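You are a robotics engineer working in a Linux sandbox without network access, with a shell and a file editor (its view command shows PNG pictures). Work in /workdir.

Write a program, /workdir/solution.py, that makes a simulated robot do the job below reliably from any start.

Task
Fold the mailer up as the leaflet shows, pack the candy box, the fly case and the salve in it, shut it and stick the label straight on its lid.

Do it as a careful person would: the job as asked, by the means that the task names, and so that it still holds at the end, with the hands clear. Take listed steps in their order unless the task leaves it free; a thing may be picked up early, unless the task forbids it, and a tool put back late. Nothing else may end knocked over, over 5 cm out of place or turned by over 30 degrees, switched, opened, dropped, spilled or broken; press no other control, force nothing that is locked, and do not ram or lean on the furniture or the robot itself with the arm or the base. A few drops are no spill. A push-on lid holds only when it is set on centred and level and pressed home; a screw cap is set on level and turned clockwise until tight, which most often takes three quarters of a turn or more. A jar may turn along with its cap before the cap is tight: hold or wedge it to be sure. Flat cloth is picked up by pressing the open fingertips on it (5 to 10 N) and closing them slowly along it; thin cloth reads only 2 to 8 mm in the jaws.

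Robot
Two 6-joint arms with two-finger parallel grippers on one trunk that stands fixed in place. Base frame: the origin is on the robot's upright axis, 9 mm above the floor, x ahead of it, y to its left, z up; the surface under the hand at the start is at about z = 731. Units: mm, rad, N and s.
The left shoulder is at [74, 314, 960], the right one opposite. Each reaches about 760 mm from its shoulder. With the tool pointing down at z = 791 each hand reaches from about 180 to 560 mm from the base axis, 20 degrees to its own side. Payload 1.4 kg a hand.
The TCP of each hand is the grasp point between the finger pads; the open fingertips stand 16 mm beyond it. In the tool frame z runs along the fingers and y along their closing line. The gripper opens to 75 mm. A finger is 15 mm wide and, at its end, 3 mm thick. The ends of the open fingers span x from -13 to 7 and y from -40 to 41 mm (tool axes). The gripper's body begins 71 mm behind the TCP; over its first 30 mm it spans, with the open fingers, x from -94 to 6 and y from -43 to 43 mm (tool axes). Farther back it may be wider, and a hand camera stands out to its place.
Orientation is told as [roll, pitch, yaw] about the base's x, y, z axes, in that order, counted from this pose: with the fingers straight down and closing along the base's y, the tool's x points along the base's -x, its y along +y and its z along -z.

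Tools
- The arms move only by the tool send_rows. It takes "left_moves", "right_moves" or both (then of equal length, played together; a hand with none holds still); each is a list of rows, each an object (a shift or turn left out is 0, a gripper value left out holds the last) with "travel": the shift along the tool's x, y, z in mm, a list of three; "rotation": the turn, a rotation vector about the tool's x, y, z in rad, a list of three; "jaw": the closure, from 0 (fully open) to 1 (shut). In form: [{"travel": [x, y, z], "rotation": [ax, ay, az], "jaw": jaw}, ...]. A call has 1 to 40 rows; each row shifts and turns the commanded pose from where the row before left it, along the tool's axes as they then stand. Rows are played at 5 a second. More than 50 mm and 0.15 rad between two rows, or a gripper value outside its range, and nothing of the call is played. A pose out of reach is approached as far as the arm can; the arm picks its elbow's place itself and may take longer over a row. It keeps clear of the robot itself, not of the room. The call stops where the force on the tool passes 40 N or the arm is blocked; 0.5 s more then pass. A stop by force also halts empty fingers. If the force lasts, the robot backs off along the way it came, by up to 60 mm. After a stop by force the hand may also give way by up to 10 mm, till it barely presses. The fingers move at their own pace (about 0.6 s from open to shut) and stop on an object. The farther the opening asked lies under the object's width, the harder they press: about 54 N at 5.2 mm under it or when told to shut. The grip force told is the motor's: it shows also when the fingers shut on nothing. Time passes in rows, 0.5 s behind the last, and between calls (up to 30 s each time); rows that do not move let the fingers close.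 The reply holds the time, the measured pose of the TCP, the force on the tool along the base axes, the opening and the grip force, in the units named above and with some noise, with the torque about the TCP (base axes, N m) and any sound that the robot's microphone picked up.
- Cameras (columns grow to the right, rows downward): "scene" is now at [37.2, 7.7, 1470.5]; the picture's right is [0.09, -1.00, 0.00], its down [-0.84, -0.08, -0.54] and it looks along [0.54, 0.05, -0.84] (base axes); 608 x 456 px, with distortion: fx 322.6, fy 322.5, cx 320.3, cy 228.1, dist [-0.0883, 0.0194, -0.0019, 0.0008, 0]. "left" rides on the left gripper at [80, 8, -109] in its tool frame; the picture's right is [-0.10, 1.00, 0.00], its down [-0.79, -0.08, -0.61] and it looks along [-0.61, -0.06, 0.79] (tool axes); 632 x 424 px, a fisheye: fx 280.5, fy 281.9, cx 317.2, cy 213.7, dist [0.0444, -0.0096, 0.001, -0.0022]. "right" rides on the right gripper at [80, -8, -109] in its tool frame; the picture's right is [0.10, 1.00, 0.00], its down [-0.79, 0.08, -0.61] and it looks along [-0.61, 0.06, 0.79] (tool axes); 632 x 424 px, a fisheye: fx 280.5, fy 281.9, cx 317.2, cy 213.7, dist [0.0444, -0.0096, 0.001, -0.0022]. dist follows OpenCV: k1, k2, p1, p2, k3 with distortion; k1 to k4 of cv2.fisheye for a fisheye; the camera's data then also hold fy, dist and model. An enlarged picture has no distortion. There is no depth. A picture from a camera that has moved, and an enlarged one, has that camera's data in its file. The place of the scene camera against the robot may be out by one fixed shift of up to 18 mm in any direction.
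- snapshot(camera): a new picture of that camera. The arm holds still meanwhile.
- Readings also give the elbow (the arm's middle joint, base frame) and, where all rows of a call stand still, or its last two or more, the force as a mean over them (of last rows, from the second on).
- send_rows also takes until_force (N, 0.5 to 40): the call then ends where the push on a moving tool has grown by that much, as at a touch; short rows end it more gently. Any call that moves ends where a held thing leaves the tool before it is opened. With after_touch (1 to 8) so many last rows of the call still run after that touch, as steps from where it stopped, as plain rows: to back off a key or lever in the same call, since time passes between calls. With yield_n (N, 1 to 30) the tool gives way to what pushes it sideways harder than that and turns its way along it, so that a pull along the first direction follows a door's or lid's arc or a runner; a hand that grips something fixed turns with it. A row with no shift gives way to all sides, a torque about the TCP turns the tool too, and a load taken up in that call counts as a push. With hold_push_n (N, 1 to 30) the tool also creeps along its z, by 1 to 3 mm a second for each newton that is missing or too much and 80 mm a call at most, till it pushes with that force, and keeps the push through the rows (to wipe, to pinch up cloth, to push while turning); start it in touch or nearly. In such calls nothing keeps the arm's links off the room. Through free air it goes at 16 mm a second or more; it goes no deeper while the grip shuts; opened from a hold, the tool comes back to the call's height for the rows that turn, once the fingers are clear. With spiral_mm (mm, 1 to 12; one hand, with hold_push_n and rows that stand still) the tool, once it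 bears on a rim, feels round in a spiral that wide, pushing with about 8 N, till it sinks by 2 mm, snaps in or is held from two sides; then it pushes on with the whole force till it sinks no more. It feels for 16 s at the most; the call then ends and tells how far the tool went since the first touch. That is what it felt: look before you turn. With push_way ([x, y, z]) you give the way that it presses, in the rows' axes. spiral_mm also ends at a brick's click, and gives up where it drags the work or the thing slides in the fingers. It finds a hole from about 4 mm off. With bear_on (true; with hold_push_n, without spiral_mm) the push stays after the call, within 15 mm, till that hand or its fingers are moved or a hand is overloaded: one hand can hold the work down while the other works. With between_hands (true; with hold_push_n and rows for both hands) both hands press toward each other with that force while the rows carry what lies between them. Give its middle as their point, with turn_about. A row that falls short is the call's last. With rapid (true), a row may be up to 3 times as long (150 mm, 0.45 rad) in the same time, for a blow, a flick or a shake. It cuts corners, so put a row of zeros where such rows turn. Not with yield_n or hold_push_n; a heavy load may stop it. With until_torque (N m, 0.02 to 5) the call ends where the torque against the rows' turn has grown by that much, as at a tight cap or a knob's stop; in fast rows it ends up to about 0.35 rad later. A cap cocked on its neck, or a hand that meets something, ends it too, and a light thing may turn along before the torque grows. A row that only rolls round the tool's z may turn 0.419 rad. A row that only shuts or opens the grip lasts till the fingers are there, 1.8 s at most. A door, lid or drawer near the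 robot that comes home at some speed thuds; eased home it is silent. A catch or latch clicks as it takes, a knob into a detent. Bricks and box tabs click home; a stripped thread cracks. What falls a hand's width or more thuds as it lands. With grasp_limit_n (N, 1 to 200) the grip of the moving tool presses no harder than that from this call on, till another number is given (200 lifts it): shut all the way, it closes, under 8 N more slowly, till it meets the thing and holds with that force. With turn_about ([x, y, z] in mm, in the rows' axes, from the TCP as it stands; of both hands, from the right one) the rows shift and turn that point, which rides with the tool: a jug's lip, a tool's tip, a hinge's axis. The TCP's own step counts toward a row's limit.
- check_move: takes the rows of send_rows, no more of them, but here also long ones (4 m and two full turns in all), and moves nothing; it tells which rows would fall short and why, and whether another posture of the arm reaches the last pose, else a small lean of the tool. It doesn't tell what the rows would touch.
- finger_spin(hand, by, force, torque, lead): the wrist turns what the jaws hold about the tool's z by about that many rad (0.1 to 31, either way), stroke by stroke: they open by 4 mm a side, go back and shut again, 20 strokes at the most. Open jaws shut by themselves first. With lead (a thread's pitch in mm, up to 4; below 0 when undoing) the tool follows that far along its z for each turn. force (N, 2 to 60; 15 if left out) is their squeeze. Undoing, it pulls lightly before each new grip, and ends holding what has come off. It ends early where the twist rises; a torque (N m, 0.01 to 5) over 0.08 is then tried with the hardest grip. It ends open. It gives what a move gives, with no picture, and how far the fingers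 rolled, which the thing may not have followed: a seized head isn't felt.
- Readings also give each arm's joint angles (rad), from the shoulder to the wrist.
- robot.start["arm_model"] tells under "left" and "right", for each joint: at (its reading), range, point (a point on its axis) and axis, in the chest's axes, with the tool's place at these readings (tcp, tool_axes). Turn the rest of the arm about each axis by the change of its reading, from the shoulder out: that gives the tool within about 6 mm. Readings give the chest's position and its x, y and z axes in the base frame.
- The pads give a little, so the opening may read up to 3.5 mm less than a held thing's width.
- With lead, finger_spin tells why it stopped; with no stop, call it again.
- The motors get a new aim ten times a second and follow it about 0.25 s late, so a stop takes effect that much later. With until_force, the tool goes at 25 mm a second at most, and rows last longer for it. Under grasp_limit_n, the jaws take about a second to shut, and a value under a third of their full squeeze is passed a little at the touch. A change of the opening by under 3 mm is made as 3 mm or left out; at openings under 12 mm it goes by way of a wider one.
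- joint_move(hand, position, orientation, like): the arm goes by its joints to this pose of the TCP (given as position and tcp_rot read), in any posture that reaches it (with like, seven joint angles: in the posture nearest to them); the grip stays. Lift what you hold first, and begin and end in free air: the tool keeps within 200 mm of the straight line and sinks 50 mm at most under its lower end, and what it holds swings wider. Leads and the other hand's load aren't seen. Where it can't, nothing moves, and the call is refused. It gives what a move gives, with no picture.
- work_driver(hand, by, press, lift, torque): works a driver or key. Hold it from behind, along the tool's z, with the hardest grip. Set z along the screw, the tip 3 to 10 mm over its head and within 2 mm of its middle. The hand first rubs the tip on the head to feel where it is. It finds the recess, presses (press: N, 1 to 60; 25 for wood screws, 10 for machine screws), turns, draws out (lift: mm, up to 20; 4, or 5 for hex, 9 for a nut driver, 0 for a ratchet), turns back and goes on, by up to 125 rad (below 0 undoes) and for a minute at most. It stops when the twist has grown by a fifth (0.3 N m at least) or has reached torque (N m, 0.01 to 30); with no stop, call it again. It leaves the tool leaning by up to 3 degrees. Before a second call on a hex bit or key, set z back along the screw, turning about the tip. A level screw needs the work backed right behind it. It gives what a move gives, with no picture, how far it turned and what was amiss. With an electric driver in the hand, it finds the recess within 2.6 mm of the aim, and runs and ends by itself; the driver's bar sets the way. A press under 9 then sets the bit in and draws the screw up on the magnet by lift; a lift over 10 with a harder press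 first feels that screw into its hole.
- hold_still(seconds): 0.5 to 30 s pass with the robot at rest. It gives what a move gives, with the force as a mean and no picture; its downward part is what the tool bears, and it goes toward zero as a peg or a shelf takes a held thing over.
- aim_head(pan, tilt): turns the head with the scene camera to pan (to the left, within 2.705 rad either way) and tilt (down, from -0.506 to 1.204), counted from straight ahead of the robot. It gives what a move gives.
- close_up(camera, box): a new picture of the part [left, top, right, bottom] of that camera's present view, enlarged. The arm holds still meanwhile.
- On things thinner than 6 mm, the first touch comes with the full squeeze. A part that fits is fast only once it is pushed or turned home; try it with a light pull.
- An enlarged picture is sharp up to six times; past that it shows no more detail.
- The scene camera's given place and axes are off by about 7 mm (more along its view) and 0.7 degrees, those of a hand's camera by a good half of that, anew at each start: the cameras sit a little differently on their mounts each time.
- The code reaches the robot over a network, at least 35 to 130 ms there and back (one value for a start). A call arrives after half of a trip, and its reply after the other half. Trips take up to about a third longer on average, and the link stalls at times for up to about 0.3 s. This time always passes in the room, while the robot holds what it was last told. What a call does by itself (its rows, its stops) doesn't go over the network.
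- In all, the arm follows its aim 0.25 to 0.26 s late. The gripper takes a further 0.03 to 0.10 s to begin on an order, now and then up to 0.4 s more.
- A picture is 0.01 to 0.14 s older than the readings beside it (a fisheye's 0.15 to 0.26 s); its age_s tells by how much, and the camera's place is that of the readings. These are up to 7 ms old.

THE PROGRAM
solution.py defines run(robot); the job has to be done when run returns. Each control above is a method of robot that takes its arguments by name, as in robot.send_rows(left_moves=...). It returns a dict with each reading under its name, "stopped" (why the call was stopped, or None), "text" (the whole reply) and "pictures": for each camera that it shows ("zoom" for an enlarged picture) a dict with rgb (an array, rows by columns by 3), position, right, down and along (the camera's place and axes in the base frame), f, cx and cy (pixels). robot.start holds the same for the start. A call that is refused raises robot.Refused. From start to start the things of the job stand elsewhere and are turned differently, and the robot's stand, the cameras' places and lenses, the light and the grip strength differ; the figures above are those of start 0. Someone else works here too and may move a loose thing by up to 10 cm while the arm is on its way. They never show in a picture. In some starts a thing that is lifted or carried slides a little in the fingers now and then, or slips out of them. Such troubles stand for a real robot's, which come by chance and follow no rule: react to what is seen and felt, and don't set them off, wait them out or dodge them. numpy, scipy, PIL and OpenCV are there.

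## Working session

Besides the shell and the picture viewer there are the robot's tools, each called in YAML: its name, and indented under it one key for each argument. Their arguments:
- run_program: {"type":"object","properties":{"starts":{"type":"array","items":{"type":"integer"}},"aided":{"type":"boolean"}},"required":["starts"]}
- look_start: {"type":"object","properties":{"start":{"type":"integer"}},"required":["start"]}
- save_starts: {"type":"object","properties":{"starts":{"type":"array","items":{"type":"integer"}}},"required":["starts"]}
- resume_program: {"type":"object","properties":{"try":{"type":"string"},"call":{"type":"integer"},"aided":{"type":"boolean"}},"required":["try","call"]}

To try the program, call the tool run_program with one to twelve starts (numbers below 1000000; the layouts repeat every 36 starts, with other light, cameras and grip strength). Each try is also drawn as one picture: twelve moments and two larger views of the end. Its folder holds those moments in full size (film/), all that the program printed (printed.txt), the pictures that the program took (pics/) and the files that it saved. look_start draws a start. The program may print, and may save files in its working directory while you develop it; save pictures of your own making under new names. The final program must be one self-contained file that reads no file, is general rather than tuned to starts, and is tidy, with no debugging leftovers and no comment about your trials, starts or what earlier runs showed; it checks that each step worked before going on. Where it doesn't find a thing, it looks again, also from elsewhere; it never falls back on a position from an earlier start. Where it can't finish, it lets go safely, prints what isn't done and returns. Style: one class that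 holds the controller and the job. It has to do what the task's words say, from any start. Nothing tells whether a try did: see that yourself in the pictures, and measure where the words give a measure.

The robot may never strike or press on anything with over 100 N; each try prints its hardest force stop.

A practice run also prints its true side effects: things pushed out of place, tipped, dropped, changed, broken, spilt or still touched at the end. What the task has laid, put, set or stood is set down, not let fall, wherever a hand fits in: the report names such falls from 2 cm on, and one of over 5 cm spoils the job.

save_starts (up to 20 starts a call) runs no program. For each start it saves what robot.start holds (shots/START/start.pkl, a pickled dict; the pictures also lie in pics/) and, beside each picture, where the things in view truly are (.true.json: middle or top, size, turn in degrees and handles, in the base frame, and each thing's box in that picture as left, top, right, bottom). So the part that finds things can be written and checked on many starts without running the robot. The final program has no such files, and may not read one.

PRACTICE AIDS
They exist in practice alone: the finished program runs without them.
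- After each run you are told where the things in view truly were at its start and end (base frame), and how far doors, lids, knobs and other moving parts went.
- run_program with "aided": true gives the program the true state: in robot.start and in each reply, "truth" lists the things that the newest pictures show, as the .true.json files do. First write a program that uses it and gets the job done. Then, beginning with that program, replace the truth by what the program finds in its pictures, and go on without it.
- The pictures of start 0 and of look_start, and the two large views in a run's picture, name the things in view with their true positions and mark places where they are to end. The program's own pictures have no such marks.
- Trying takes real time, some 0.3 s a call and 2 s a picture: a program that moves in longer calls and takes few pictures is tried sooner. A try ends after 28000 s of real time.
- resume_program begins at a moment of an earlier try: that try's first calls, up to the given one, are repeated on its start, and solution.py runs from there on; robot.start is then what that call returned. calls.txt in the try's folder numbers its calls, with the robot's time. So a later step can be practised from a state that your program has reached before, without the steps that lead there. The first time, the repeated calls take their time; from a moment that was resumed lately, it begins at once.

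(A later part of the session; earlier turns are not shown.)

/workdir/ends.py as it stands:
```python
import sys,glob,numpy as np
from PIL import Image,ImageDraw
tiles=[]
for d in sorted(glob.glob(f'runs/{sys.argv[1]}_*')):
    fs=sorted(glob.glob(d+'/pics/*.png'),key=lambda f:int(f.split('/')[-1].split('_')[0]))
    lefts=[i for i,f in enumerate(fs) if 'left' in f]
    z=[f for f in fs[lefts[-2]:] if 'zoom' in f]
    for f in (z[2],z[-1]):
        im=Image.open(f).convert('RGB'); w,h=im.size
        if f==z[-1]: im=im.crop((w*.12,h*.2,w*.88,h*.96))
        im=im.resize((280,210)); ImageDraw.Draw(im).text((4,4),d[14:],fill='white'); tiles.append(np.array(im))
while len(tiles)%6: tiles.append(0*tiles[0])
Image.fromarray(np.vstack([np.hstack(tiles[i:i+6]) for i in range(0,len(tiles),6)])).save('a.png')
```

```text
truly, parts that move: mailer left front ear turns from 90 (shut) to 0 (open) degrees: -0 at the start, -27.9 to 157.9 on the way, 89.4 at the end; mailer right front ear turns from 90 (shut) to 0 (open) degrees: -0 at the start, -27.9 to 163.4 on the way, 89.4 at the end; mailer right inner wall turns from 90 (shut) to 0 (open) degrees: -0 at the start, -0.1 to 126.2 on the way, 91.6 at the end; mailer right wall top turns from 90 (shut) to 0 (open) degrees: -0 at the start, -0 to 94.1 on the way, 87.7 at the end; mailer right outer wall turns from 90 (shut) to 0 (open) degrees: -0 at the start, -0 to 90.6 on the way, 89.5 at the end; mailer front wall turns from 90 (shut) to 0 (open) degrees: 0 at the start, 0 to 146.9 on the way, 89.3 at the end; mailer left outer wall turns from 90 (shut) to 0 (open) degrees: -0 at the start, -0 to 90.5 on the way, 89.5 at the end; mailer left wall top turns from 90 (shut) to 0 (open) degrees: -0 at the start, -0 to 94.7 on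 the way, 86.2 at the end
The mailer is folded, packed, shut and labelled.

start 1358: the program ran to its end; ended at 1463 s after 884 calls; force stops 0; side effects: none; picture: runs/117_start1358/film.png
truly, at the start (base frame, mm): mailer middle [377.0, 163.0, 736.0], turned -93.0 degrees; candy box middle [338.0, 628.0, 743.0], turned 91.0 degrees; mailer inside top [381.0, 163.0, 737.0], turned -93.0 degrees; fly case middle [291.0, 487.0, 743.0], turned -102.0 degrees; salve middle [198.0, 473.0, 743.0], turned -144.0 degrees; label middle [434.0, -160.0, 810.0], turned -63.0 degrees; mailer right front ear middle [292.0, 55.0, 736.0], turned to -0.0 degrees (shut 90.0, open 0.0); mailer right outer wall middle [370.0, 40.0, 736.0], turned to -0.0 degrees (shut 90.0, open 0.0); mailer right wall top middle [368.0, 8.0, 736.0], turned to -0.0 degrees (shut 90.0, open 0.0); mailer right inner wall middle [367.0, -23.0, 736.0], turned to -0.0 degrees (shut 90.0, open 0.0); mailer front wall middle [297.0, 167.0, 736.0], turned to 0.0 degrees (shut 90.0, open 0.0); mailer left front ear middle [304.0, 279.0, 736.0], turned to -0.0 degrees (shut 90.0, open 0.0); mailer right back ear middle [450.0, 46.0, 736.0], turned to 0.0 degrees (shut 90.0, open 0.0); mailer left inner wall middle [387.0, 349.0, 736.0], turned to -0.0 degrees (shut 90.0, open 0.0); mailer left wall top middle [385.0, 317.0, 736.0], turned to -0.0 degrees (shut 90.0, open 0.0); mailer left outer wall middle [384.0, 285.0, 736.0], turned to -0.0 degrees (shut 90.0, open 0.0)
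truly, at the end (base frame, mm): mailer middle [411.0, 134.0, 736.0], turned -93.0 degrees; label middle [406.0, 109.0, 793.0], turned -93.0 degrees; mailer left wall top middle [415.0, 224.0, 795.0], turned to 81.5 degrees (shut 90.0, open 0.0); mailer left front ear middle [386.0, 225.0, 764.0], turned to 89.4 degrees (shut 90.0, open 0.0); mailer left outer wall middle [415.0, 227.0, 765.0], turned to 89.6 degrees (shut 90.0, open 0.0); mailer left inner wall middle [415.0, 220.0, 767.0], turned to 97.7 degrees (shut 90.0, open 0.0); mailer left lid wing middle [416.0, 213.0, 771.0], turned to 95.2 degrees (shut 90.0, open 0.0); mailer front wall middle [359.0, 136.0, 765.0], turned to 89.3 degrees (shut 90.0, open 0.0); mailer tuck flap middle [362.0, 136.0, 764.0], turned to 88.0 degrees (shut 90.0, open 0.0); mailer lid middle [411.0, 134.0, 792.0], turned to 91.5 degrees (shut 90.0, open 0.0); mailer leaflet middle [538.0, 611.0, 867.0], turned -80.0 degrees; mailer back wall middle [461.0, 131.0, 765.0], turned to 91.2 degrees (shut 90.0, open 0.0); label feeder middle [476.0, -140.0, 772.0], turned -63.0 degrees; mailer right wall top middle [406.0, 43.0, 794.0], turned to 88.7 degrees (shut 90.0, open 0.0); mailer right lid wing middle [408.0, 54.0, 771.0], turned to 95.4 degrees (shut 90.0, open 0.0); mailer right front ear middle [377.0, 45.0, 764.0], turned to 89.4 degrees (shut 90.0, open 0.0)
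truly, parts that move: mailer right front ear turns from 90 (shut) to 0 (open) degrees: -0 at the start, -23.2 to 162.3 on the way, 89.4 at the end; mailer right outer wall turns from 90 (shut) to 0 (open) degrees: -0 at the start, -0 to 90.5 on the way, 89.5 at the end; mailer right wall top turns from 90 (shut) to 0 (open) degrees: -0 at the start, -0.6 to 93.3 on the way, 88.7 at the end; mailer right inner wall turns from 90 (shut) to 0 (open) degrees: -0 at the start, -0.4 to 125.8 on the way, 90.6 at the end; mailer front wall turns from 90 (shut) to 0 (open) degrees: 0 at the start, 0 to 144.8 on the way, 89.3 at the end; mailer left front ear turns from 90 (shut) to 0 (open) degrees: -0 at the start, -23.2 to 154.3 on the way, 89.4 at the end; mailer right back ear turns from 90 (shut) to 0 (open) degrees: 0 at the start, -34.8 to 160 on the way, 89.5 at the end; mailer left inner wall turns from 90 (shut) to 0 (open) degrees: -0 at the start, -0 to 129.1 on the way, 97.7 at the end
The mailer is folded, packed, shut and labelled.

start 1367: the program ran to its end; ended at 1458 s after 880 calls; force stops 0; side effects: none; picture: runs/117_start1367/film.png
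truly, at the start (base frame, mm): mailer middle [383.0, 83.0, 743.0], turned -121.0 degrees; candy box middle [484.0, 330.0, 750.0], turned -31.0 degrees; mailer inside top [386.0, 81.0, 745.0], turned -121.0 degrees; fly case middle [344.0, 369.0, 750.0], turned 175.0 degrees; salve middle [464.0, 450.0, 750.0], turned -63.0 degrees; label middle [484.0, -276.0, 817.0], turned -74.0 degrees; mailer right outer wall middle [320.0, -21.0, 743.0], turned to -0.0 degrees (shut 90.0, open 0.0); mailer right front ear middle [257.0, 28.0, 743.0], turned to -0.0 degrees (shut 90.0, open 0.0); mailer right wall top middle [303.0, -49.0, 743.0], turned to -0.0 degrees (shut 90.0, open 0.0); mailer right inner wall middle [287.0, -76.0, 743.0], turned to -0.0 degrees (shut 90.0, open 0.0); mailer right back ear middle [393.0, -54.0, 743.0], turned to 0.0 degrees (shut 90.0, open 0.0); mailer front wall middle [314.0, 125.0, 743.0], turned to 0.0 degrees (shut 90.0, open 0.0); mailer back wall middle [452.0, 42.0, 743.0], turned to -0.0 degrees (shut 90.0, open 0.0); mailer left front ear middle [373.0, 221.0, 743.0], turned to -0.0 degrees (shut 90.0, open 0.0); mailer right lid wing middle [466.0, -87.0, 743.0], turned to 0.0 degrees (shut 90.0, open 0.0); mailer left inner wall middle [479.0, 243.0, 743.0], turned to -0.0 degrees (shut 90.0, open 0.0)
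truly, at the end (base frame, mm): mailer middle [453.0, 51.0, 743.0], turned -89.0 degrees; label middle [453.0, 31.0, 801.0], turned -89.0 degrees; label feeder middle [528.0, -263.0, 779.0], turned -74.0 degrees; mailer left wall top middle [451.0, 141.0, 802.0], turned to 83.6 degrees (shut 90.0, open 0.0); mailer left front ear middle [422.0, 141.0, 771.0], turned to 89.4 degrees (shut 90.0, open 0.0); mailer left outer wall middle [451.0, 145.0, 772.0], turned to 89.6 degrees (shut 90.0, open 0.0); mailer left inner wall middle [451.0, 137.0, 774.0], turned to 95.7 degrees (shut 90.0, open 0.0); mailer left lid wing middle [453.0, 130.0, 778.0], turned to 97.6 degrees (shut 90.0, open 0.0); mailer front wall middle [401.0, 50.0, 772.0], turned to 89.3 degrees (shut 90.0, open 0.0); mailer tuck flap middle [404.0, 50.0, 771.0], turned to 88.1 degrees (shut 90.0, open 0.0)
truly, parts that move: mailer right outer wall turns from 90 (shut) to 0 (open) degrees: -0 at the start, -0 to 90.5 on the way, 89.5 at the end; mailer right front ear turns from 90 (shut) to 0 (open) degrees: -0 at the start, -27.9 to 160.1 on the way, 89.4 at the end; mailer right wall top turns from 90 (shut) to 0 (open) degrees: -0 at the start, -0 to 93.2 on the way, 88.6 at the end; mailer right inner wall turns from 90 (shut) to 0 (open) degrees: -0 at the start, -3.3 to 122.5 on the way, 90.7 at the end; mailer right back ear turns from 90 (shut) to 0 (open) degrees: 0 at the start, -36.8 to 162.6 on the way, 89.5 at the end; mailer front wall turns from 90 (shut) to 0 (open) degrees: 0 at the start, 0 to 146.9 on the way, 89.3 at the end; mailer back wall turns from 90 (shut) to 0 (open) degrees: -0 at the start, -0.1 to 150.5 on the way, 91.2 at the end; mailer left front ear turns from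 90 (shut) to 0 (open) degrees: -0 at the start, -27.9 to 154.4 on the way, 89.4 at the end
The mailer is folded, packed, shut and labelled.
```

```bash
cd /workdir && md5sum solution.py && wc -l solution.py && python3 ends.py 117 && python3 lint.py
```

```text
77d64d00cb3d9b9a1a2b278b05748d09  solution.py
1930 solution.py
unused def run
unused def __init__
undefined set()
unused const []
long [] blank3 0 ['print(', 'print(']
```

View /workdir/a.png

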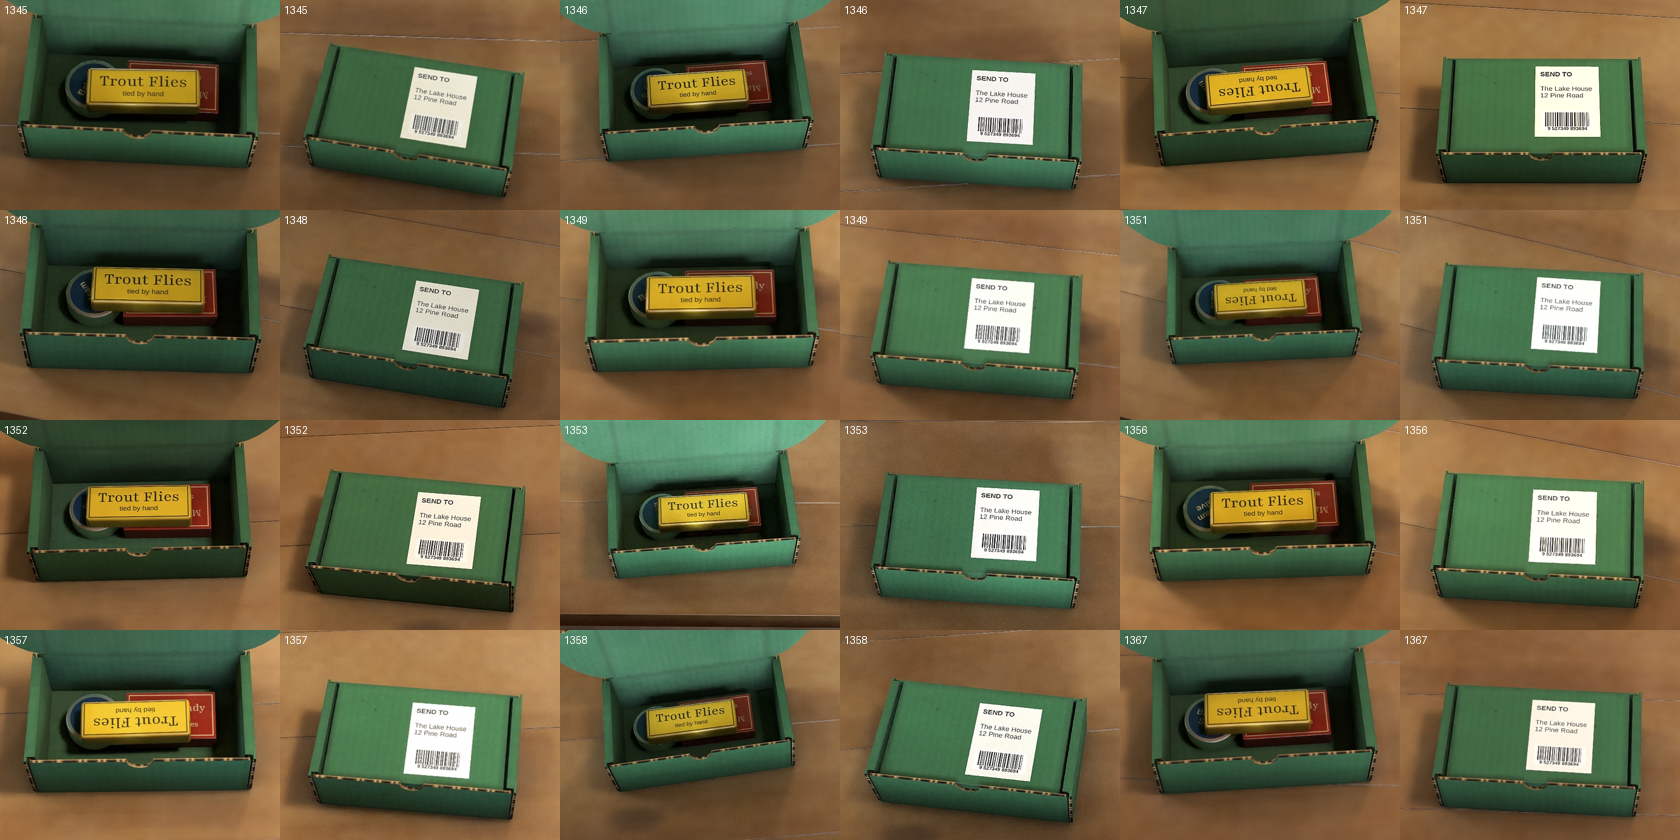

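run_program:
  starts: [1332,1333,1344,1350,1355,1359,1360,1361,1362,1363,1364,1366]

```text
start 1332: the program ran to its end; ended at 1343 s after 795 calls; force stops 0; side effects: none; picture: runs/118_start1332/film.png
truly, at the start (base frame, mm): mailer middle [456.0, 27.0, 739.0], turned -88.0 degrees; candy box middle [550.0, 343.0, 746.0], turned -52.0 degrees; mailer inside top [460.0, 27.0, 740.0], turned -88.0 degrees; fly case middle [601.0, 231.0, 746.0], turned 12.0 degrees; salve middle [554.0, 446.0, 746.0], turned 72.0 degrees; label middle [427.0, -286.0, 813.0], turned -68.0 degrees; mailer left front ear middle [373.0, 136.0, 739.0], turned to -0.0 degrees (shut 90.0, open 0.0); mailer left inner wall middle [449.0, 213.0, 739.0], turned to -0.0 degrees (shut 90.0, open 0.0); mailer left wall top middle [450.0, 182.0, 739.0], turned to -0.0 degrees (shut 90.0, open 0.0); mailer left outer wall middle [451.0, 150.0, 739.0], turned to -0.0 degrees (shut 90.0, open 0.0); label feeder middle [470.0, -269.0, 775.0], turned -68.0 degrees; mailer front wall middle [376.0, 24.0, 739.0], turned to 0.0 degrees (shut 90.0, open 0.0); mailer left back ear middle [531.0, 143.0, 739.0], turned to 0.0 degrees (shut 90.0, open 0.0); mailer back wall middle [537.0, 30.0, 739.0], turned to -0.0 degrees (shut 90.0, open 0.0); mailer left lid wing middle [612.0, 136.0, 739.0], turned to 0.0 degrees (shut 90.0, open 0.0); mailer right inner wall middle [463.0, -159.0, 739.0], turned to -0.0 degrees (shut 90.0, open 0.0)
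truly, at the end (base frame, mm): mailer middle [431.0, 74.0, 739.0], turned -88.0 degrees; label middle [431.0, 51.0, 796.0], turned -88.0 degrees; label feeder middle [470.0, -269.0, 775.0], turned -68.0 degrees; mailer left wall top middle [428.0, 164.0, 797.0], turned to 81.7 degrees (shut 90.0, open 0.0); mailer left front ear middle [399.0, 163.0, 767.0], turned to 89.4 degrees (shut 90.0, open 0.0); mailer left outer wall middle [428.0, 167.0, 768.0], turned to 89.6 degrees (shut 90.0, open 0.0); mailer left inner wall middle [428.0, 160.0, 770.0], turned to 97.5 degrees (shut 90.0, open 0.0); mailer left lid wing middle [430.0, 154.0, 774.0], turned to 96.0 degrees (shut 90.0, open 0.0); mailer front wall middle [379.0, 72.0, 768.0], turned to 89.3 degrees (shut 90.0, open 0.0); mailer tuck flap middle [382.0, 73.0, 767.0], turned to 88.1 degrees (shut 90.0, open 0.0); mailer lid middle [431.0, 74.0, 795.0], turned to 91.5 degrees (shut 90.0, open 0.0)
truly, parts that move: mailer left front ear turns from 90 (shut) to 0 (open) degrees: -0 at the start, -31.5 to 154.9 on the way, 89.4 at the end; mailer left inner wall turns from 90 (shut) to 0 (open) degrees: -0 at the start, -0 to 132.7 on the way, 97.5 at the end; mailer left wall top turns from 90 (shut) to 0 (open) degrees: -0 at the start, -0 to 93.8 on the way, 81.7 at the end; mailer left outer wall turns from 90 (shut) to 0 (open) degrees: -0 at the start, -0 to 90.5 on the way, 89.6 at the end; mailer front wall turns from 90 (shut) to 0 (open) degrees: 0 at the start, 0 to 147.8 on the way, 89.3 at the end; mailer left back ear turns from 90 (shut) to 0 (open) degrees: 0 at the start, -16.6 to 151.6 on the way, 89.5 at the end; mailer back wall turns from 90 (shut) to 0 (open) degrees: -0 at the start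, -0.1 to 150.4 on the way, 91.2 at the end; mailer left lid wing turns from 90 (shut) to 0 (open) degrees: 0 at the start, -0.9 to 163.2 on the way, 96 at the end
The mailer is folded, packed, shut and labelled.

start 1333: the program ran to its end; ended at 1445 s after 836 calls; force stops 0; side effects: none; picture: runs/118_start1333/film.png
truly, at the start (base frame, mm): mailer middle [334.0, -14.0, 741.0], turned -82.0 degrees; candy box middle [303.0, 291.0, 748.0], turned 119.0 degrees; mailer inside top [338.0, -13.0, 742.0], turned -82.0 degrees; fly case middle [405.0, 400.0, 748.0], turned 48.0 degrees; salve middle [405.0, 266.0, 748.0], turned -130.0 degrees; label middle [383.0, -327.0, 815.0], turned -67.0 degrees; mailer front wall middle [255.0, -25.0, 741.0], turned to 0.0 degrees (shut 90.0, open 0.0); mailer left front ear middle [240.0, 86.0, 741.0], turned to -0.0 degrees (shut 90.0, open 0.0); mailer right front ear middle [272.0, -137.0, 741.0], turned to -0.0 degrees (shut 90.0, open 0.0); mailer left outer wall middle [317.0, 107.0, 741.0], turned to -0.0 degrees (shut 90.0, open 0.0); mailer right outer wall middle [352.0, -135.0, 741.0], turned to -0.0 degrees (shut 90.0, open 0.0); mailer back wall middle [414.0, -2.0, 741.0], turned to -0.0 degrees (shut 90.0, open 0.0); mailer left wall top middle [312.0, 139.0, 741.0], turned to -0.0 degrees (shut 90.0, open 0.0); mailer right wall top middle [356.0, -167.0, 741.0], turned to -0.0 degrees (shut 90.0, open 0.0); mailer left inner wall middle [307.0, 170.0, 741.0], turned to -0.0 degrees (shut 90.0, open 0.0); mailer left back ear middle [396.0, 109.0, 741.0], turned to 0.0 degrees (shut 90.0, open 0.0)
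truly, at the end (base frame, mm): mailer middle [433.0, 57.0, 741.0], turned -89.0 degrees; label middle [433.0, 35.0, 798.0], turned -88.0 degrees; label feeder middle [425.0, -310.0, 777.0], turned -67.0 degrees; mailer leaflet middle [575.0, 409.0, 872.0], turned -84.0 degrees; mailer left wall top middle [431.0, 148.0, 800.0], turned to 80.6 degrees (shut 90.0, open 0.0); mailer left front ear middle [402.0, 147.0, 769.0], turned to 89.4 degrees (shut 90.0, open 0.0); mailer left outer wall middle [431.0, 151.0, 770.0], turned to 89.6 degrees (shut 90.0, open 0.0); mailer left inner wall middle [431.0, 144.0, 772.0], turned to 98.6 degrees (shut 90.0, open 0.0); mailer left lid wing middle [432.0, 138.0, 776.0], turned to 94.9 degrees (shut 90.0, open 0.0); mailer front wall middle [381.0, 56.0, 770.0], turned to 89.3 degrees (shut 90.0, open 0.0); mailer tuck flap middle [384.0, 56.0, 769.0], turned to 88.1 degrees (shut 90.0, open 0.0); mailer lid middle [433.0, 57.0, 797.0], turned to 91.5 degrees (shut 90.0, open 0.0)
truly, parts that move: mailer front wall turns from 90 (shut) to 0 (open) degrees: 0 at the start, 0 to 146.9 on the way, 89.3 at the end; mailer left front ear turns from 90 (shut) to 0 (open) degrees: -0 at the start, -27.9 to 154.2 on the way, 89.4 at the end; mailer right front ear turns from 90 (shut) to 0 (open) degrees: -0 at the start, -27.9 to 163.1 on the way, 89.4 at the end; mailer left outer wall turns from 90 (shut) to 0 (open) degrees: -0 at the start, -0 to 90.5 on the way, 89.6 at the end; mailer right outer wall turns from 90 (shut) to 0 (open) degrees: -0 at the start, -0 to 90.5 on the way, 89.5 at the end; mailer back wall turns from 90 (shut) to 0 (open) degrees: -0 at the start, -0.2 to 151.3 on the way, 91.2 at the end; mailer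 left wall top turns from 90 (shut) to 0 (open) degrees: -0 at the start, -0 to 93.5 on the way, 80.6 at the end; mailer right wall top turns from 90 (shut) to 0 (open) degrees: -0 at the start, -0.9 to 93.2 on the way, 87.7 at the end
The mailer is folded, packed, shut and labelled.

start 1344: the program ran to its end; ended at 1381 s after 869 calls; force stops 0; side effects: none; picture: runs/118_start1344/film.png
truly, at the start (base frame, mm): mailer middle [359.0, -144.0, 747.0], turned 32.0 degrees; candy box middle [579.0, 345.0, 754.0], turned 101.0 degrees; mailer inside top [357.0, -140.0, 749.0], turned 32.0 degrees; fly case middle [452.0, 378.0, 754.0], turned 75.0 degrees; salve middle [391.0, 224.0, 754.0], turned 124.0 degrees; label middle [237.0, -380.0, 821.0], turned -90.0 degrees; mailer back wall middle [316.0, -75.0, 747.0], turned to -0.0 degrees (shut 90.0, open 0.0); mailer lid middle [274.0, -9.0, 747.0], turned to -0.0 degrees (shut 90.0, open 0.0); mailer right back ear middle [412.0, -17.0, 747.0], turned to 0.0 degrees (shut 90.0, open 0.0); mailer left back ear middle [221.0, -137.0, 747.0], turned to 0.0 degrees (shut 90.0, open 0.0); mailer right outer wall middle [462.0, -78.0, 747.0], turned to -0.0 degrees (shut 90.0, open 0.0); mailer left outer wall middle [255.0, -209.0, 747.0], turned to -0.0 degrees (shut 90.0, open 0.0); mailer front wall middle [401.0, -211.0, 747.0], turned to 0.0 degrees (shut 90.0, open 0.0); mailer right lid wing middle [361.0, 47.0, 747.0], turned to 0.0 degrees (shut 90.0, open 0.0); mailer left lid wing middle [186.0, -63.0, 747.0], turned to 0.0 degrees (shut 90.0, open 0.0); mailer right wall top middle [490.0, -61.0, 747.0], turned to -0.0 degrees (shut 90.0, open 0.0)
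truly, at the end (base frame, mm): mailer middle [445.0, 44.0, 747.0], turned -89.0 degrees; label middle [447.0, 21.0, 805.0], turned -88.0 degrees; label feeder middle [282.0, -378.0, 783.0], turned -92.0 degrees; mailer left wall top middle [442.0, 134.0, 805.0], turned to 84.3 degrees (shut 90.0, open 0.0); mailer left front ear middle [413.0, 133.0, 775.0], turned to 89.4 degrees (shut 90.0, open 0.0); mailer left outer wall middle [442.0, 138.0, 776.0], turned to 89.5 degrees (shut 90.0, open 0.0); mailer left inner wall middle [442.0, 130.0, 778.0], turned to 95.0 degrees (shut 90.0, open 0.0); mailer left lid wing middle [444.0, 124.0, 782.0], turned to 95.6 degrees (shut 90.0, open 0.0); mailer front wall middle [393.0, 43.0, 776.0], turned to 89.3 degrees (shut 90.0, open 0.0); mailer right wall top middle [447.0, -46.0, 805.0], turned to 89.8 degrees (shut 90.0, open 0.0); mailer tuck flap middle [396.0, 43.0, 775.0], turned to 88.1 degrees (shut 90.0, open 0.0); mailer right front ear middle [418.0, -47.0, 775.0], turned to 89.4 degrees (shut 90.0, open 0.0); mailer lid middle [445.0, 44.0, 803.0], turned to 91.5 degrees (shut 90.0, open 0.0)
truly, parts that move: mailer back wall turns from 90 (shut) to 0 (open) degrees: -0 at the start, -0 to 149.6 on the way, 91.2 at the end; mailer lid turns from 90 (shut) to 0 (open) degrees: -0 at the start, -4.1 to 91.5 on the way, 91.5 at the end; mailer right back ear turns from 90 (shut) to 0 (open) degrees: 0 at the start, -33.8 to 166.9 on the way, 89.5 at the end; mailer left back ear turns from 90 (shut) to 0 (open) degrees: 0 at the start, -20.2 to 156.7 on the way, 89.5 at the end; mailer right outer wall turns from 90 (shut) to 0 (open) degrees: -0 at the start, -0 to 90.6 on the way, 89.5 at the end; mailer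 left outer wall turns from 90 (shut) to 0 (open) degrees: -0 at the start, -0 to 90.5 on the way, 89.5 at the end; mailer front wall turns from 90 (shut) to 0 (open) degrees: 0 at the start, 0 to 146.8 on the way, 89.3 at the end; mailer right lid wing turns from 90 (shut) to 0 (open) degrees: 0 at the start, -12.7 to 163.6 on the way, 96 at the end
The mailer is folded, packed, shut and labelled.

start 1350: the program ran to its end; ended at 1594 s after 922 calls; force stops 0; side effects: none; picture: runs/118_start1350/film.png
truly, at the start (base frame, mm): mailer middle [539.0, -32.0, 738.0], turned 137.0 degrees; candy box middle [462.0, 242.0, 745.0], turned 107.0 degrees; mailer inside top [536.0, -35.0, 740.0], turned 137.0 degrees; fly case middle [342.0, 308.0, 745.0], turned 84.0 degrees; salve middle [438.0, 392.0, 745.0], turned -99.0 degrees; label middle [260.0, -344.0, 812.0], turned -90.0 degrees; mailer right lid wing middle [355.0, -78.0, 738.0], turned to 0.0 degrees (shut 90.0, open 0.0); mailer right inner wall middle [403.0, 95.0, 738.0], turned to -0.0 degrees (shut 90.0, open 0.0); mailer right back ear middle [403.0, -13.0, 738.0], turned to 0.0 degrees (shut 90.0, open 0.0); mailer right wall top middle [426.0, 74.0, 738.0], turned to -0.0 degrees (shut 90.0, open 0.0); mailer tuck flap middle [378.0, -203.0, 738.0], turned to -0.0 degrees (shut 90.0, open 0.0); mailer lid middle [430.0, -149.0, 738.0], turned to -0.0 degrees (shut 90.0, open 0.0); mailer right outer wall middle [450.0, 52.0, 738.0], turned to -0.0 degrees (shut 90.0, open 0.0); mailer right front ear middle [512.0, 102.0, 738.0], turned to -0.0 degrees (shut 90.0, open 0.0); mailer back wall middle [484.0, -91.0, 738.0], turned to -0.0 degrees (shut 90.0, open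 0.0); label feeder middle [305.0, -344.0, 774.0], turned -90.0 degrees
truly, at the end (base frame, mm): mailer middle [437.0, 50.0, 738.0], turned -95.0 degrees; label middle [437.0, 28.0, 796.0], turned -97.0 degrees; label feeder middle [305.0, -344.0, 774.0], turned -90.0 degrees; mailer left wall top middle [445.0, 139.0, 797.0], turned to 84.1 degrees (shut 90.0, open 0.0); mailer left front ear middle [416.0, 142.0, 766.0], turned to 89.4 degrees (shut 90.0, open 0.0); mailer left outer wall middle [446.0, 143.0, 768.0], turned to 89.5 degrees (shut 90.0, open 0.0); mailer left inner wall middle [445.0, 136.0, 769.0], turned to 95.2 degrees (shut 90.0, open 0.0); mailer left lid wing middle [445.0, 128.0, 773.0], turned to 97.5 degrees (shut 90.0, open 0.0); mailer front wall middle [385.0, 54.0, 767.0], turned to 89.3 degrees (shut 90.0, open 0.0); mailer tuck flap middle [388.0, 54.0, 766.0], turned to 88.1 degrees (shut 90.0, open 0.0); mailer lid middle [437.0, 50.0, 794.0], turned to 91.5 degrees (shut 90.0, open 0.0); mailer right wall top middle [429.0, -40.0, 797.0], turned to 87.7 degrees (shut 90.0, open 0.0)
truly, parts that move: mailer right lid wing turns from 90 (shut) to 0 (open) degrees: 0 at the start, -13.5 to 171.3 on the way, 101 at the end; mailer right inner wall turns from 90 (shut) to 0 (open) degrees: -0 at the start, -0 to 133.5 on the way, 91.6 at the end; mailer right back ear turns from 90 (shut) to 0 (open) degrees: 0 at the start, -36 to 172 on the way, 89.5 at the end; mailer right wall top turns from 90 (shut) to 0 (open) degrees: -0 at the start, -0 to 94.1 on the way, 87.7 at the end; mailer tuck flap turns from 90 (shut) to 0 (open) degrees: -0 at the start, -0 to 112.8 on the way, 88.1 at the end; mailer lid turns from 90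 (shut) to 0 (open) degrees: -0 at the start, -3.6 to 91.5 on the way, 91.5 at the end; mailer right outer wall turns from 90 (shut) to 0 (open) degrees: -0 at the start, -0 to 90.5 on the way, 89.5 at the end; mailer right front ear turns from 90 (shut) to 0 (open) degrees: -0 at the start, -43 to 160.7 on the way, 89.4 at the end
The mailer is folded, packed, shut and labelled.

start 1355: the program ran to its end; ended at 845 s after 462 calls; force stops 0; side effects: none; picture: runs/118_start1355/film.png
truly, at the start (base frame, mm): mailer middle [459.0, -22.0, 749.0], turned -72.0 degrees; candy box middle [525.0, 254.0, 756.0], turned 19.0 degrees; mailer inside top [463.0, -21.0, 751.0], turned -72.0 degrees; fly case middle [348.0, 304.0, 756.0], turned 93.0 degrees; salve middle [494.0, 386.0, 756.0], turned 110.0 degrees; label middle [599.0, -354.0, 823.0], turned -39.0 degrees; mailer front wall middle [383.0, -47.0, 749.0], turned to 0.0 degrees (shut 90.0, open 0.0); mailer left front ear middle [349.0, 60.0, 749.0], turned to -0.0 degrees (shut 90.0, open 0.0); mailer right front ear middle [419.0, -154.0, 749.0], turned to -0.0 degrees (shut 90.0, open 0.0); mailer left inner wall middle [401.0, 155.0, 749.0], turned to -0.0 degrees (shut 90.0, open 0.0); mailer left wall top middle [411.0, 125.0, 749.0], turned to -0.0 degrees (shut 90.0, open 0.0); mailer left outer wall middle [421.0, 94.0, 749.0], turned to -0.0 degrees (shut 90.0, open 0.0); mailer right outer wall middle [497.0, -139.0, 749.0], turned to -0.0 degrees (shut 90.0, open 0.0); mailer right wall top middle [507.0, -169.0, 749.0], turned to -0.0 degrees (shut 90.0, open 0.0); mailer left back ear middle [499.0, 109.0, 749.0], turned to 0.0 degrees (shut 90.0, open 0.0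); mailer back wall middle [536.0, 3.0, 749.0], turned to -0.0 degrees (shut 90.0, open 0.0)
truly, at the end (base frame, mm): mailer middle [471.0, -9.0, 749.0], turned -89.0 degrees; candy box middle [488.0, 272.0, 756.0], turned 19.0 degrees; mailer inside top [475.0, -9.0, 751.0], turned -89.0 degrees; fly case middle [348.0, 304.0, 756.0], turned 93.0 degrees; salve middle [494.0, 386.0, 756.0], turned 110.0 degrees; label middle [599.0, -354.0, 823.0], turned -39.0 degrees; mailer right inner wall middle [473.0, -195.0, 749.0], turned to -0.0 degrees (shut 90.0, open 0.0); mailer right front ear middle [420.0, -122.0, 777.0], turned to -0.5 degrees (shut 90.0, open 0.0); mailer right wall top middle [473.0, -164.0, 749.0], turned to 0.0 degrees (shut 90.0, open 0.0); mailer right lid wing middle [528.0, -111.0, 857.0], turned to -1.1 degrees (shut 90.0, open 0.0); mailer right outer wall middle [472.0, -131.0, 749.0], turned to 0.0 degrees (shut 90.0, open 0.0); mailer left wall top middle [470.0, 82.0, 807.0], turned to 89.1 degrees (shut 90.0, open 0.0); mailer left front ear middle [440.0, 81.0, 777.0], turned to 89.4 degrees (shut 90.0, open 0.0); mailer left lid wing middle [525.0, 95.0, 857.0], turned to 0.1 degrees (shut 90.0, open 0.0); label feeder middle [627.0, -318.0, 785.0], turned -39.0 degrees; mailer leaflet middle [665.0, 448.0, 880.0], turned -76.0 degrees
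truly, parts that move: mailer front wall turns from 90 (shut) to 0 (open) degrees: 0 at the start, 0 to 141.4 on the way, 88.5 at the end; mailer left front ear turns from 90 (shut) to 0 (open) degrees: -0 at the start, -13.7 to 153 on the way, 89.4 at the end; mailer right front ear turns from 90 (shut) to 0 (open) degrees: -0 at the start, -13.7 to -0 on the way, -0.5 at the end; mailer left inner wall turns from 90 (shut) to 0 (open) degrees: -0 at the start, -4.8 to 132.7 on the way, 90.2 at the end; mailer left wall top turns from 90 (shut) to 0 (open) degrees: -0 at the start, -0 to 91.3 on the way, 89.1 at the end; mailer left outer wall turns from 90 (shut) to 0 (open) degrees: -0 at the start, -0 to 90.9 on the way, 89.5 at the end; mailer right outer wall turns from 90 (shut) to 0 (open) degrees: -0 at the start, -0 to 5.6 on the way, 0 at the end; mailer right wall top turns from 90 (shut) to 0 (open) degrees: -0 at the start, -0 to 0.1 on the way, 0 at the end
Stopped, as the mailer's right inner stays at -1 degrees. Not done: folding it up, packing, shutting the lid, sticking the label on.

start 1359: the program ran to its end; ended at 1435 s after 877 calls; force stops 0; side effects: none; picture: runs/118_start1359/film.png
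truly, at the start (base frame, mm): mailer middle [401.0, -152.0, 749.0], turned -116.0 degrees; candy box middle [559.0, 110.0, 756.0], turned 72.0 degrees; mailer inside top [404.0, -154.0, 751.0], turned -116.0 degrees; fly case middle [350.0, 54.0, 756.0], turned -135.0 degrees; salve middle [420.0, 158.0, 756.0], turned 12.0 degrees; label middle [490.0, -433.0, 823.0], turned -78.0 degrees; mailer right outer wall middle [347.0, -262.0, 749.0], turned to -0.0 degrees (shut 90.0, open 0.0); mailer right front ear middle [280.0, -218.0, 749.0], turned to -0.0 degrees (shut 90.0, open 0.0); mailer right wall top middle [333.0, -291.0, 749.0], turned to -0.0 degrees (shut 90.0, open 0.0); mailer right inner wall middle [319.0, -319.0, 749.0], turned to -0.0 degrees (shut 90.0, open 0.0); mailer right back ear middle [422.0, -288.0, 749.0], turned to 0.0 degrees (shut 90.0, open 0.0); mailer front wall middle [329.0, -117.0, 749.0], turned to 0.0 degrees (shut 90.0, open 0.0); mailer back wall middle [473.0, -187.0, 749.0], turned to -0.0 degrees (shut 90.0, open 0.0); mailer right lid wing middle [499.0, -315.0, 749.0], turned to 0.0 degrees (shut 90.0, open 0.0); mailer lid middle [544.0, -222.0, 749.0], turned to -0.0 degrees (shut 90.0, open 0.0); mailer left front ear middle [379.0, -16.0, 749.0], turned to -0.0 degrees (shut 90.0, open 0.0)
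truly, at the end (base frame, mm): mailer middle [443.0, 40.0, 749.0], turned -92.0 degrees; label middle [445.0, 19.0, 807.0], turned -92.0 degrees; label feeder middle [535.0, -424.0, 785.0], turned -78.0 degrees; mailer left wall top middle [446.0, 130.0, 808.0], turned to 84.5 degrees (shut 90.0, open 0.0); mailer left front ear middle [417.0, 131.0, 777.0], turned to 89.4 degrees (shut 90.0, open 0.0); mailer left outer wall middle [446.0, 133.0, 779.0], turned to 89.5 degrees (shut 90.0, open 0.0); mailer left inner wall middle [446.0, 126.0, 780.0], turned to 94.7 degrees (shut 90.0, open 0.0); mailer left lid wing middle [447.0, 120.0, 784.0], turned to 94.4 degrees (shut 90.0, open 0.0); mailer right wall top middle [439.0, -50.0, 807.0], turned to 87.4 degrees (shut 90.0, open 0.0); mailer right front ear middle [410.0, -49.0, 777.0], turned to 89.4 degrees (shut 90.0, open 0.0); mailer front wall middle [391.0, 42.0, 778.0], turned to 89.3 degrees (shut 90.0, open 0.0); mailer tuck flap middle [394.0, 42.0, 777.0], turned to 88.1 degrees (shut 90.0, open 0.0)
truly, parts that move: mailer right outer wall turns from 90 (shut) to 0 (open) degrees: -0 at the start, -0 to 90.5 on the way, 89.5 at the end; mailer right front ear turns from 90 (shut) to 0 (open) degrees: -0 at the start, -40.6 to 163 on the way, 89.4 at the end; mailer right wall top turns from 90 (shut) to 0 (open) degrees: -0 at the start, -0 to 94 on the way, 87.4 at the end; mailer right inner wall turns from 90 (shut) to 0 (open) degrees: -0 at the start, -0 to 130.3 on the way, 91.9 at the end; mailer right back ear turns from 90 (shut) to 0 (open) degrees: 0 at the start, -54.8 to 155.9 on the way, 89.5 at the end; mailer front wall turns from 90 (shut) to 0 (open) degrees: 0 at the start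, -0.1 to 150 on the way, 89.3 at the end; mailer back wall turns from 90 (shut) to 0 (open) degrees: -0 at the start, -2.2 to 155.3 on the way, 91.2 at the end; mailer right lid wing turns from 90 (shut) to 0 (open) degrees: 0 at the start, -9.7 to 161.5 on the way, 94.7 at the end
The mailer is folded, packed, shut and labelled.

start 1360: the program ran to its end; ended at 1451 s after 883 calls; force stops 0; side effects: none; picture: runs/118_start1360/film.png
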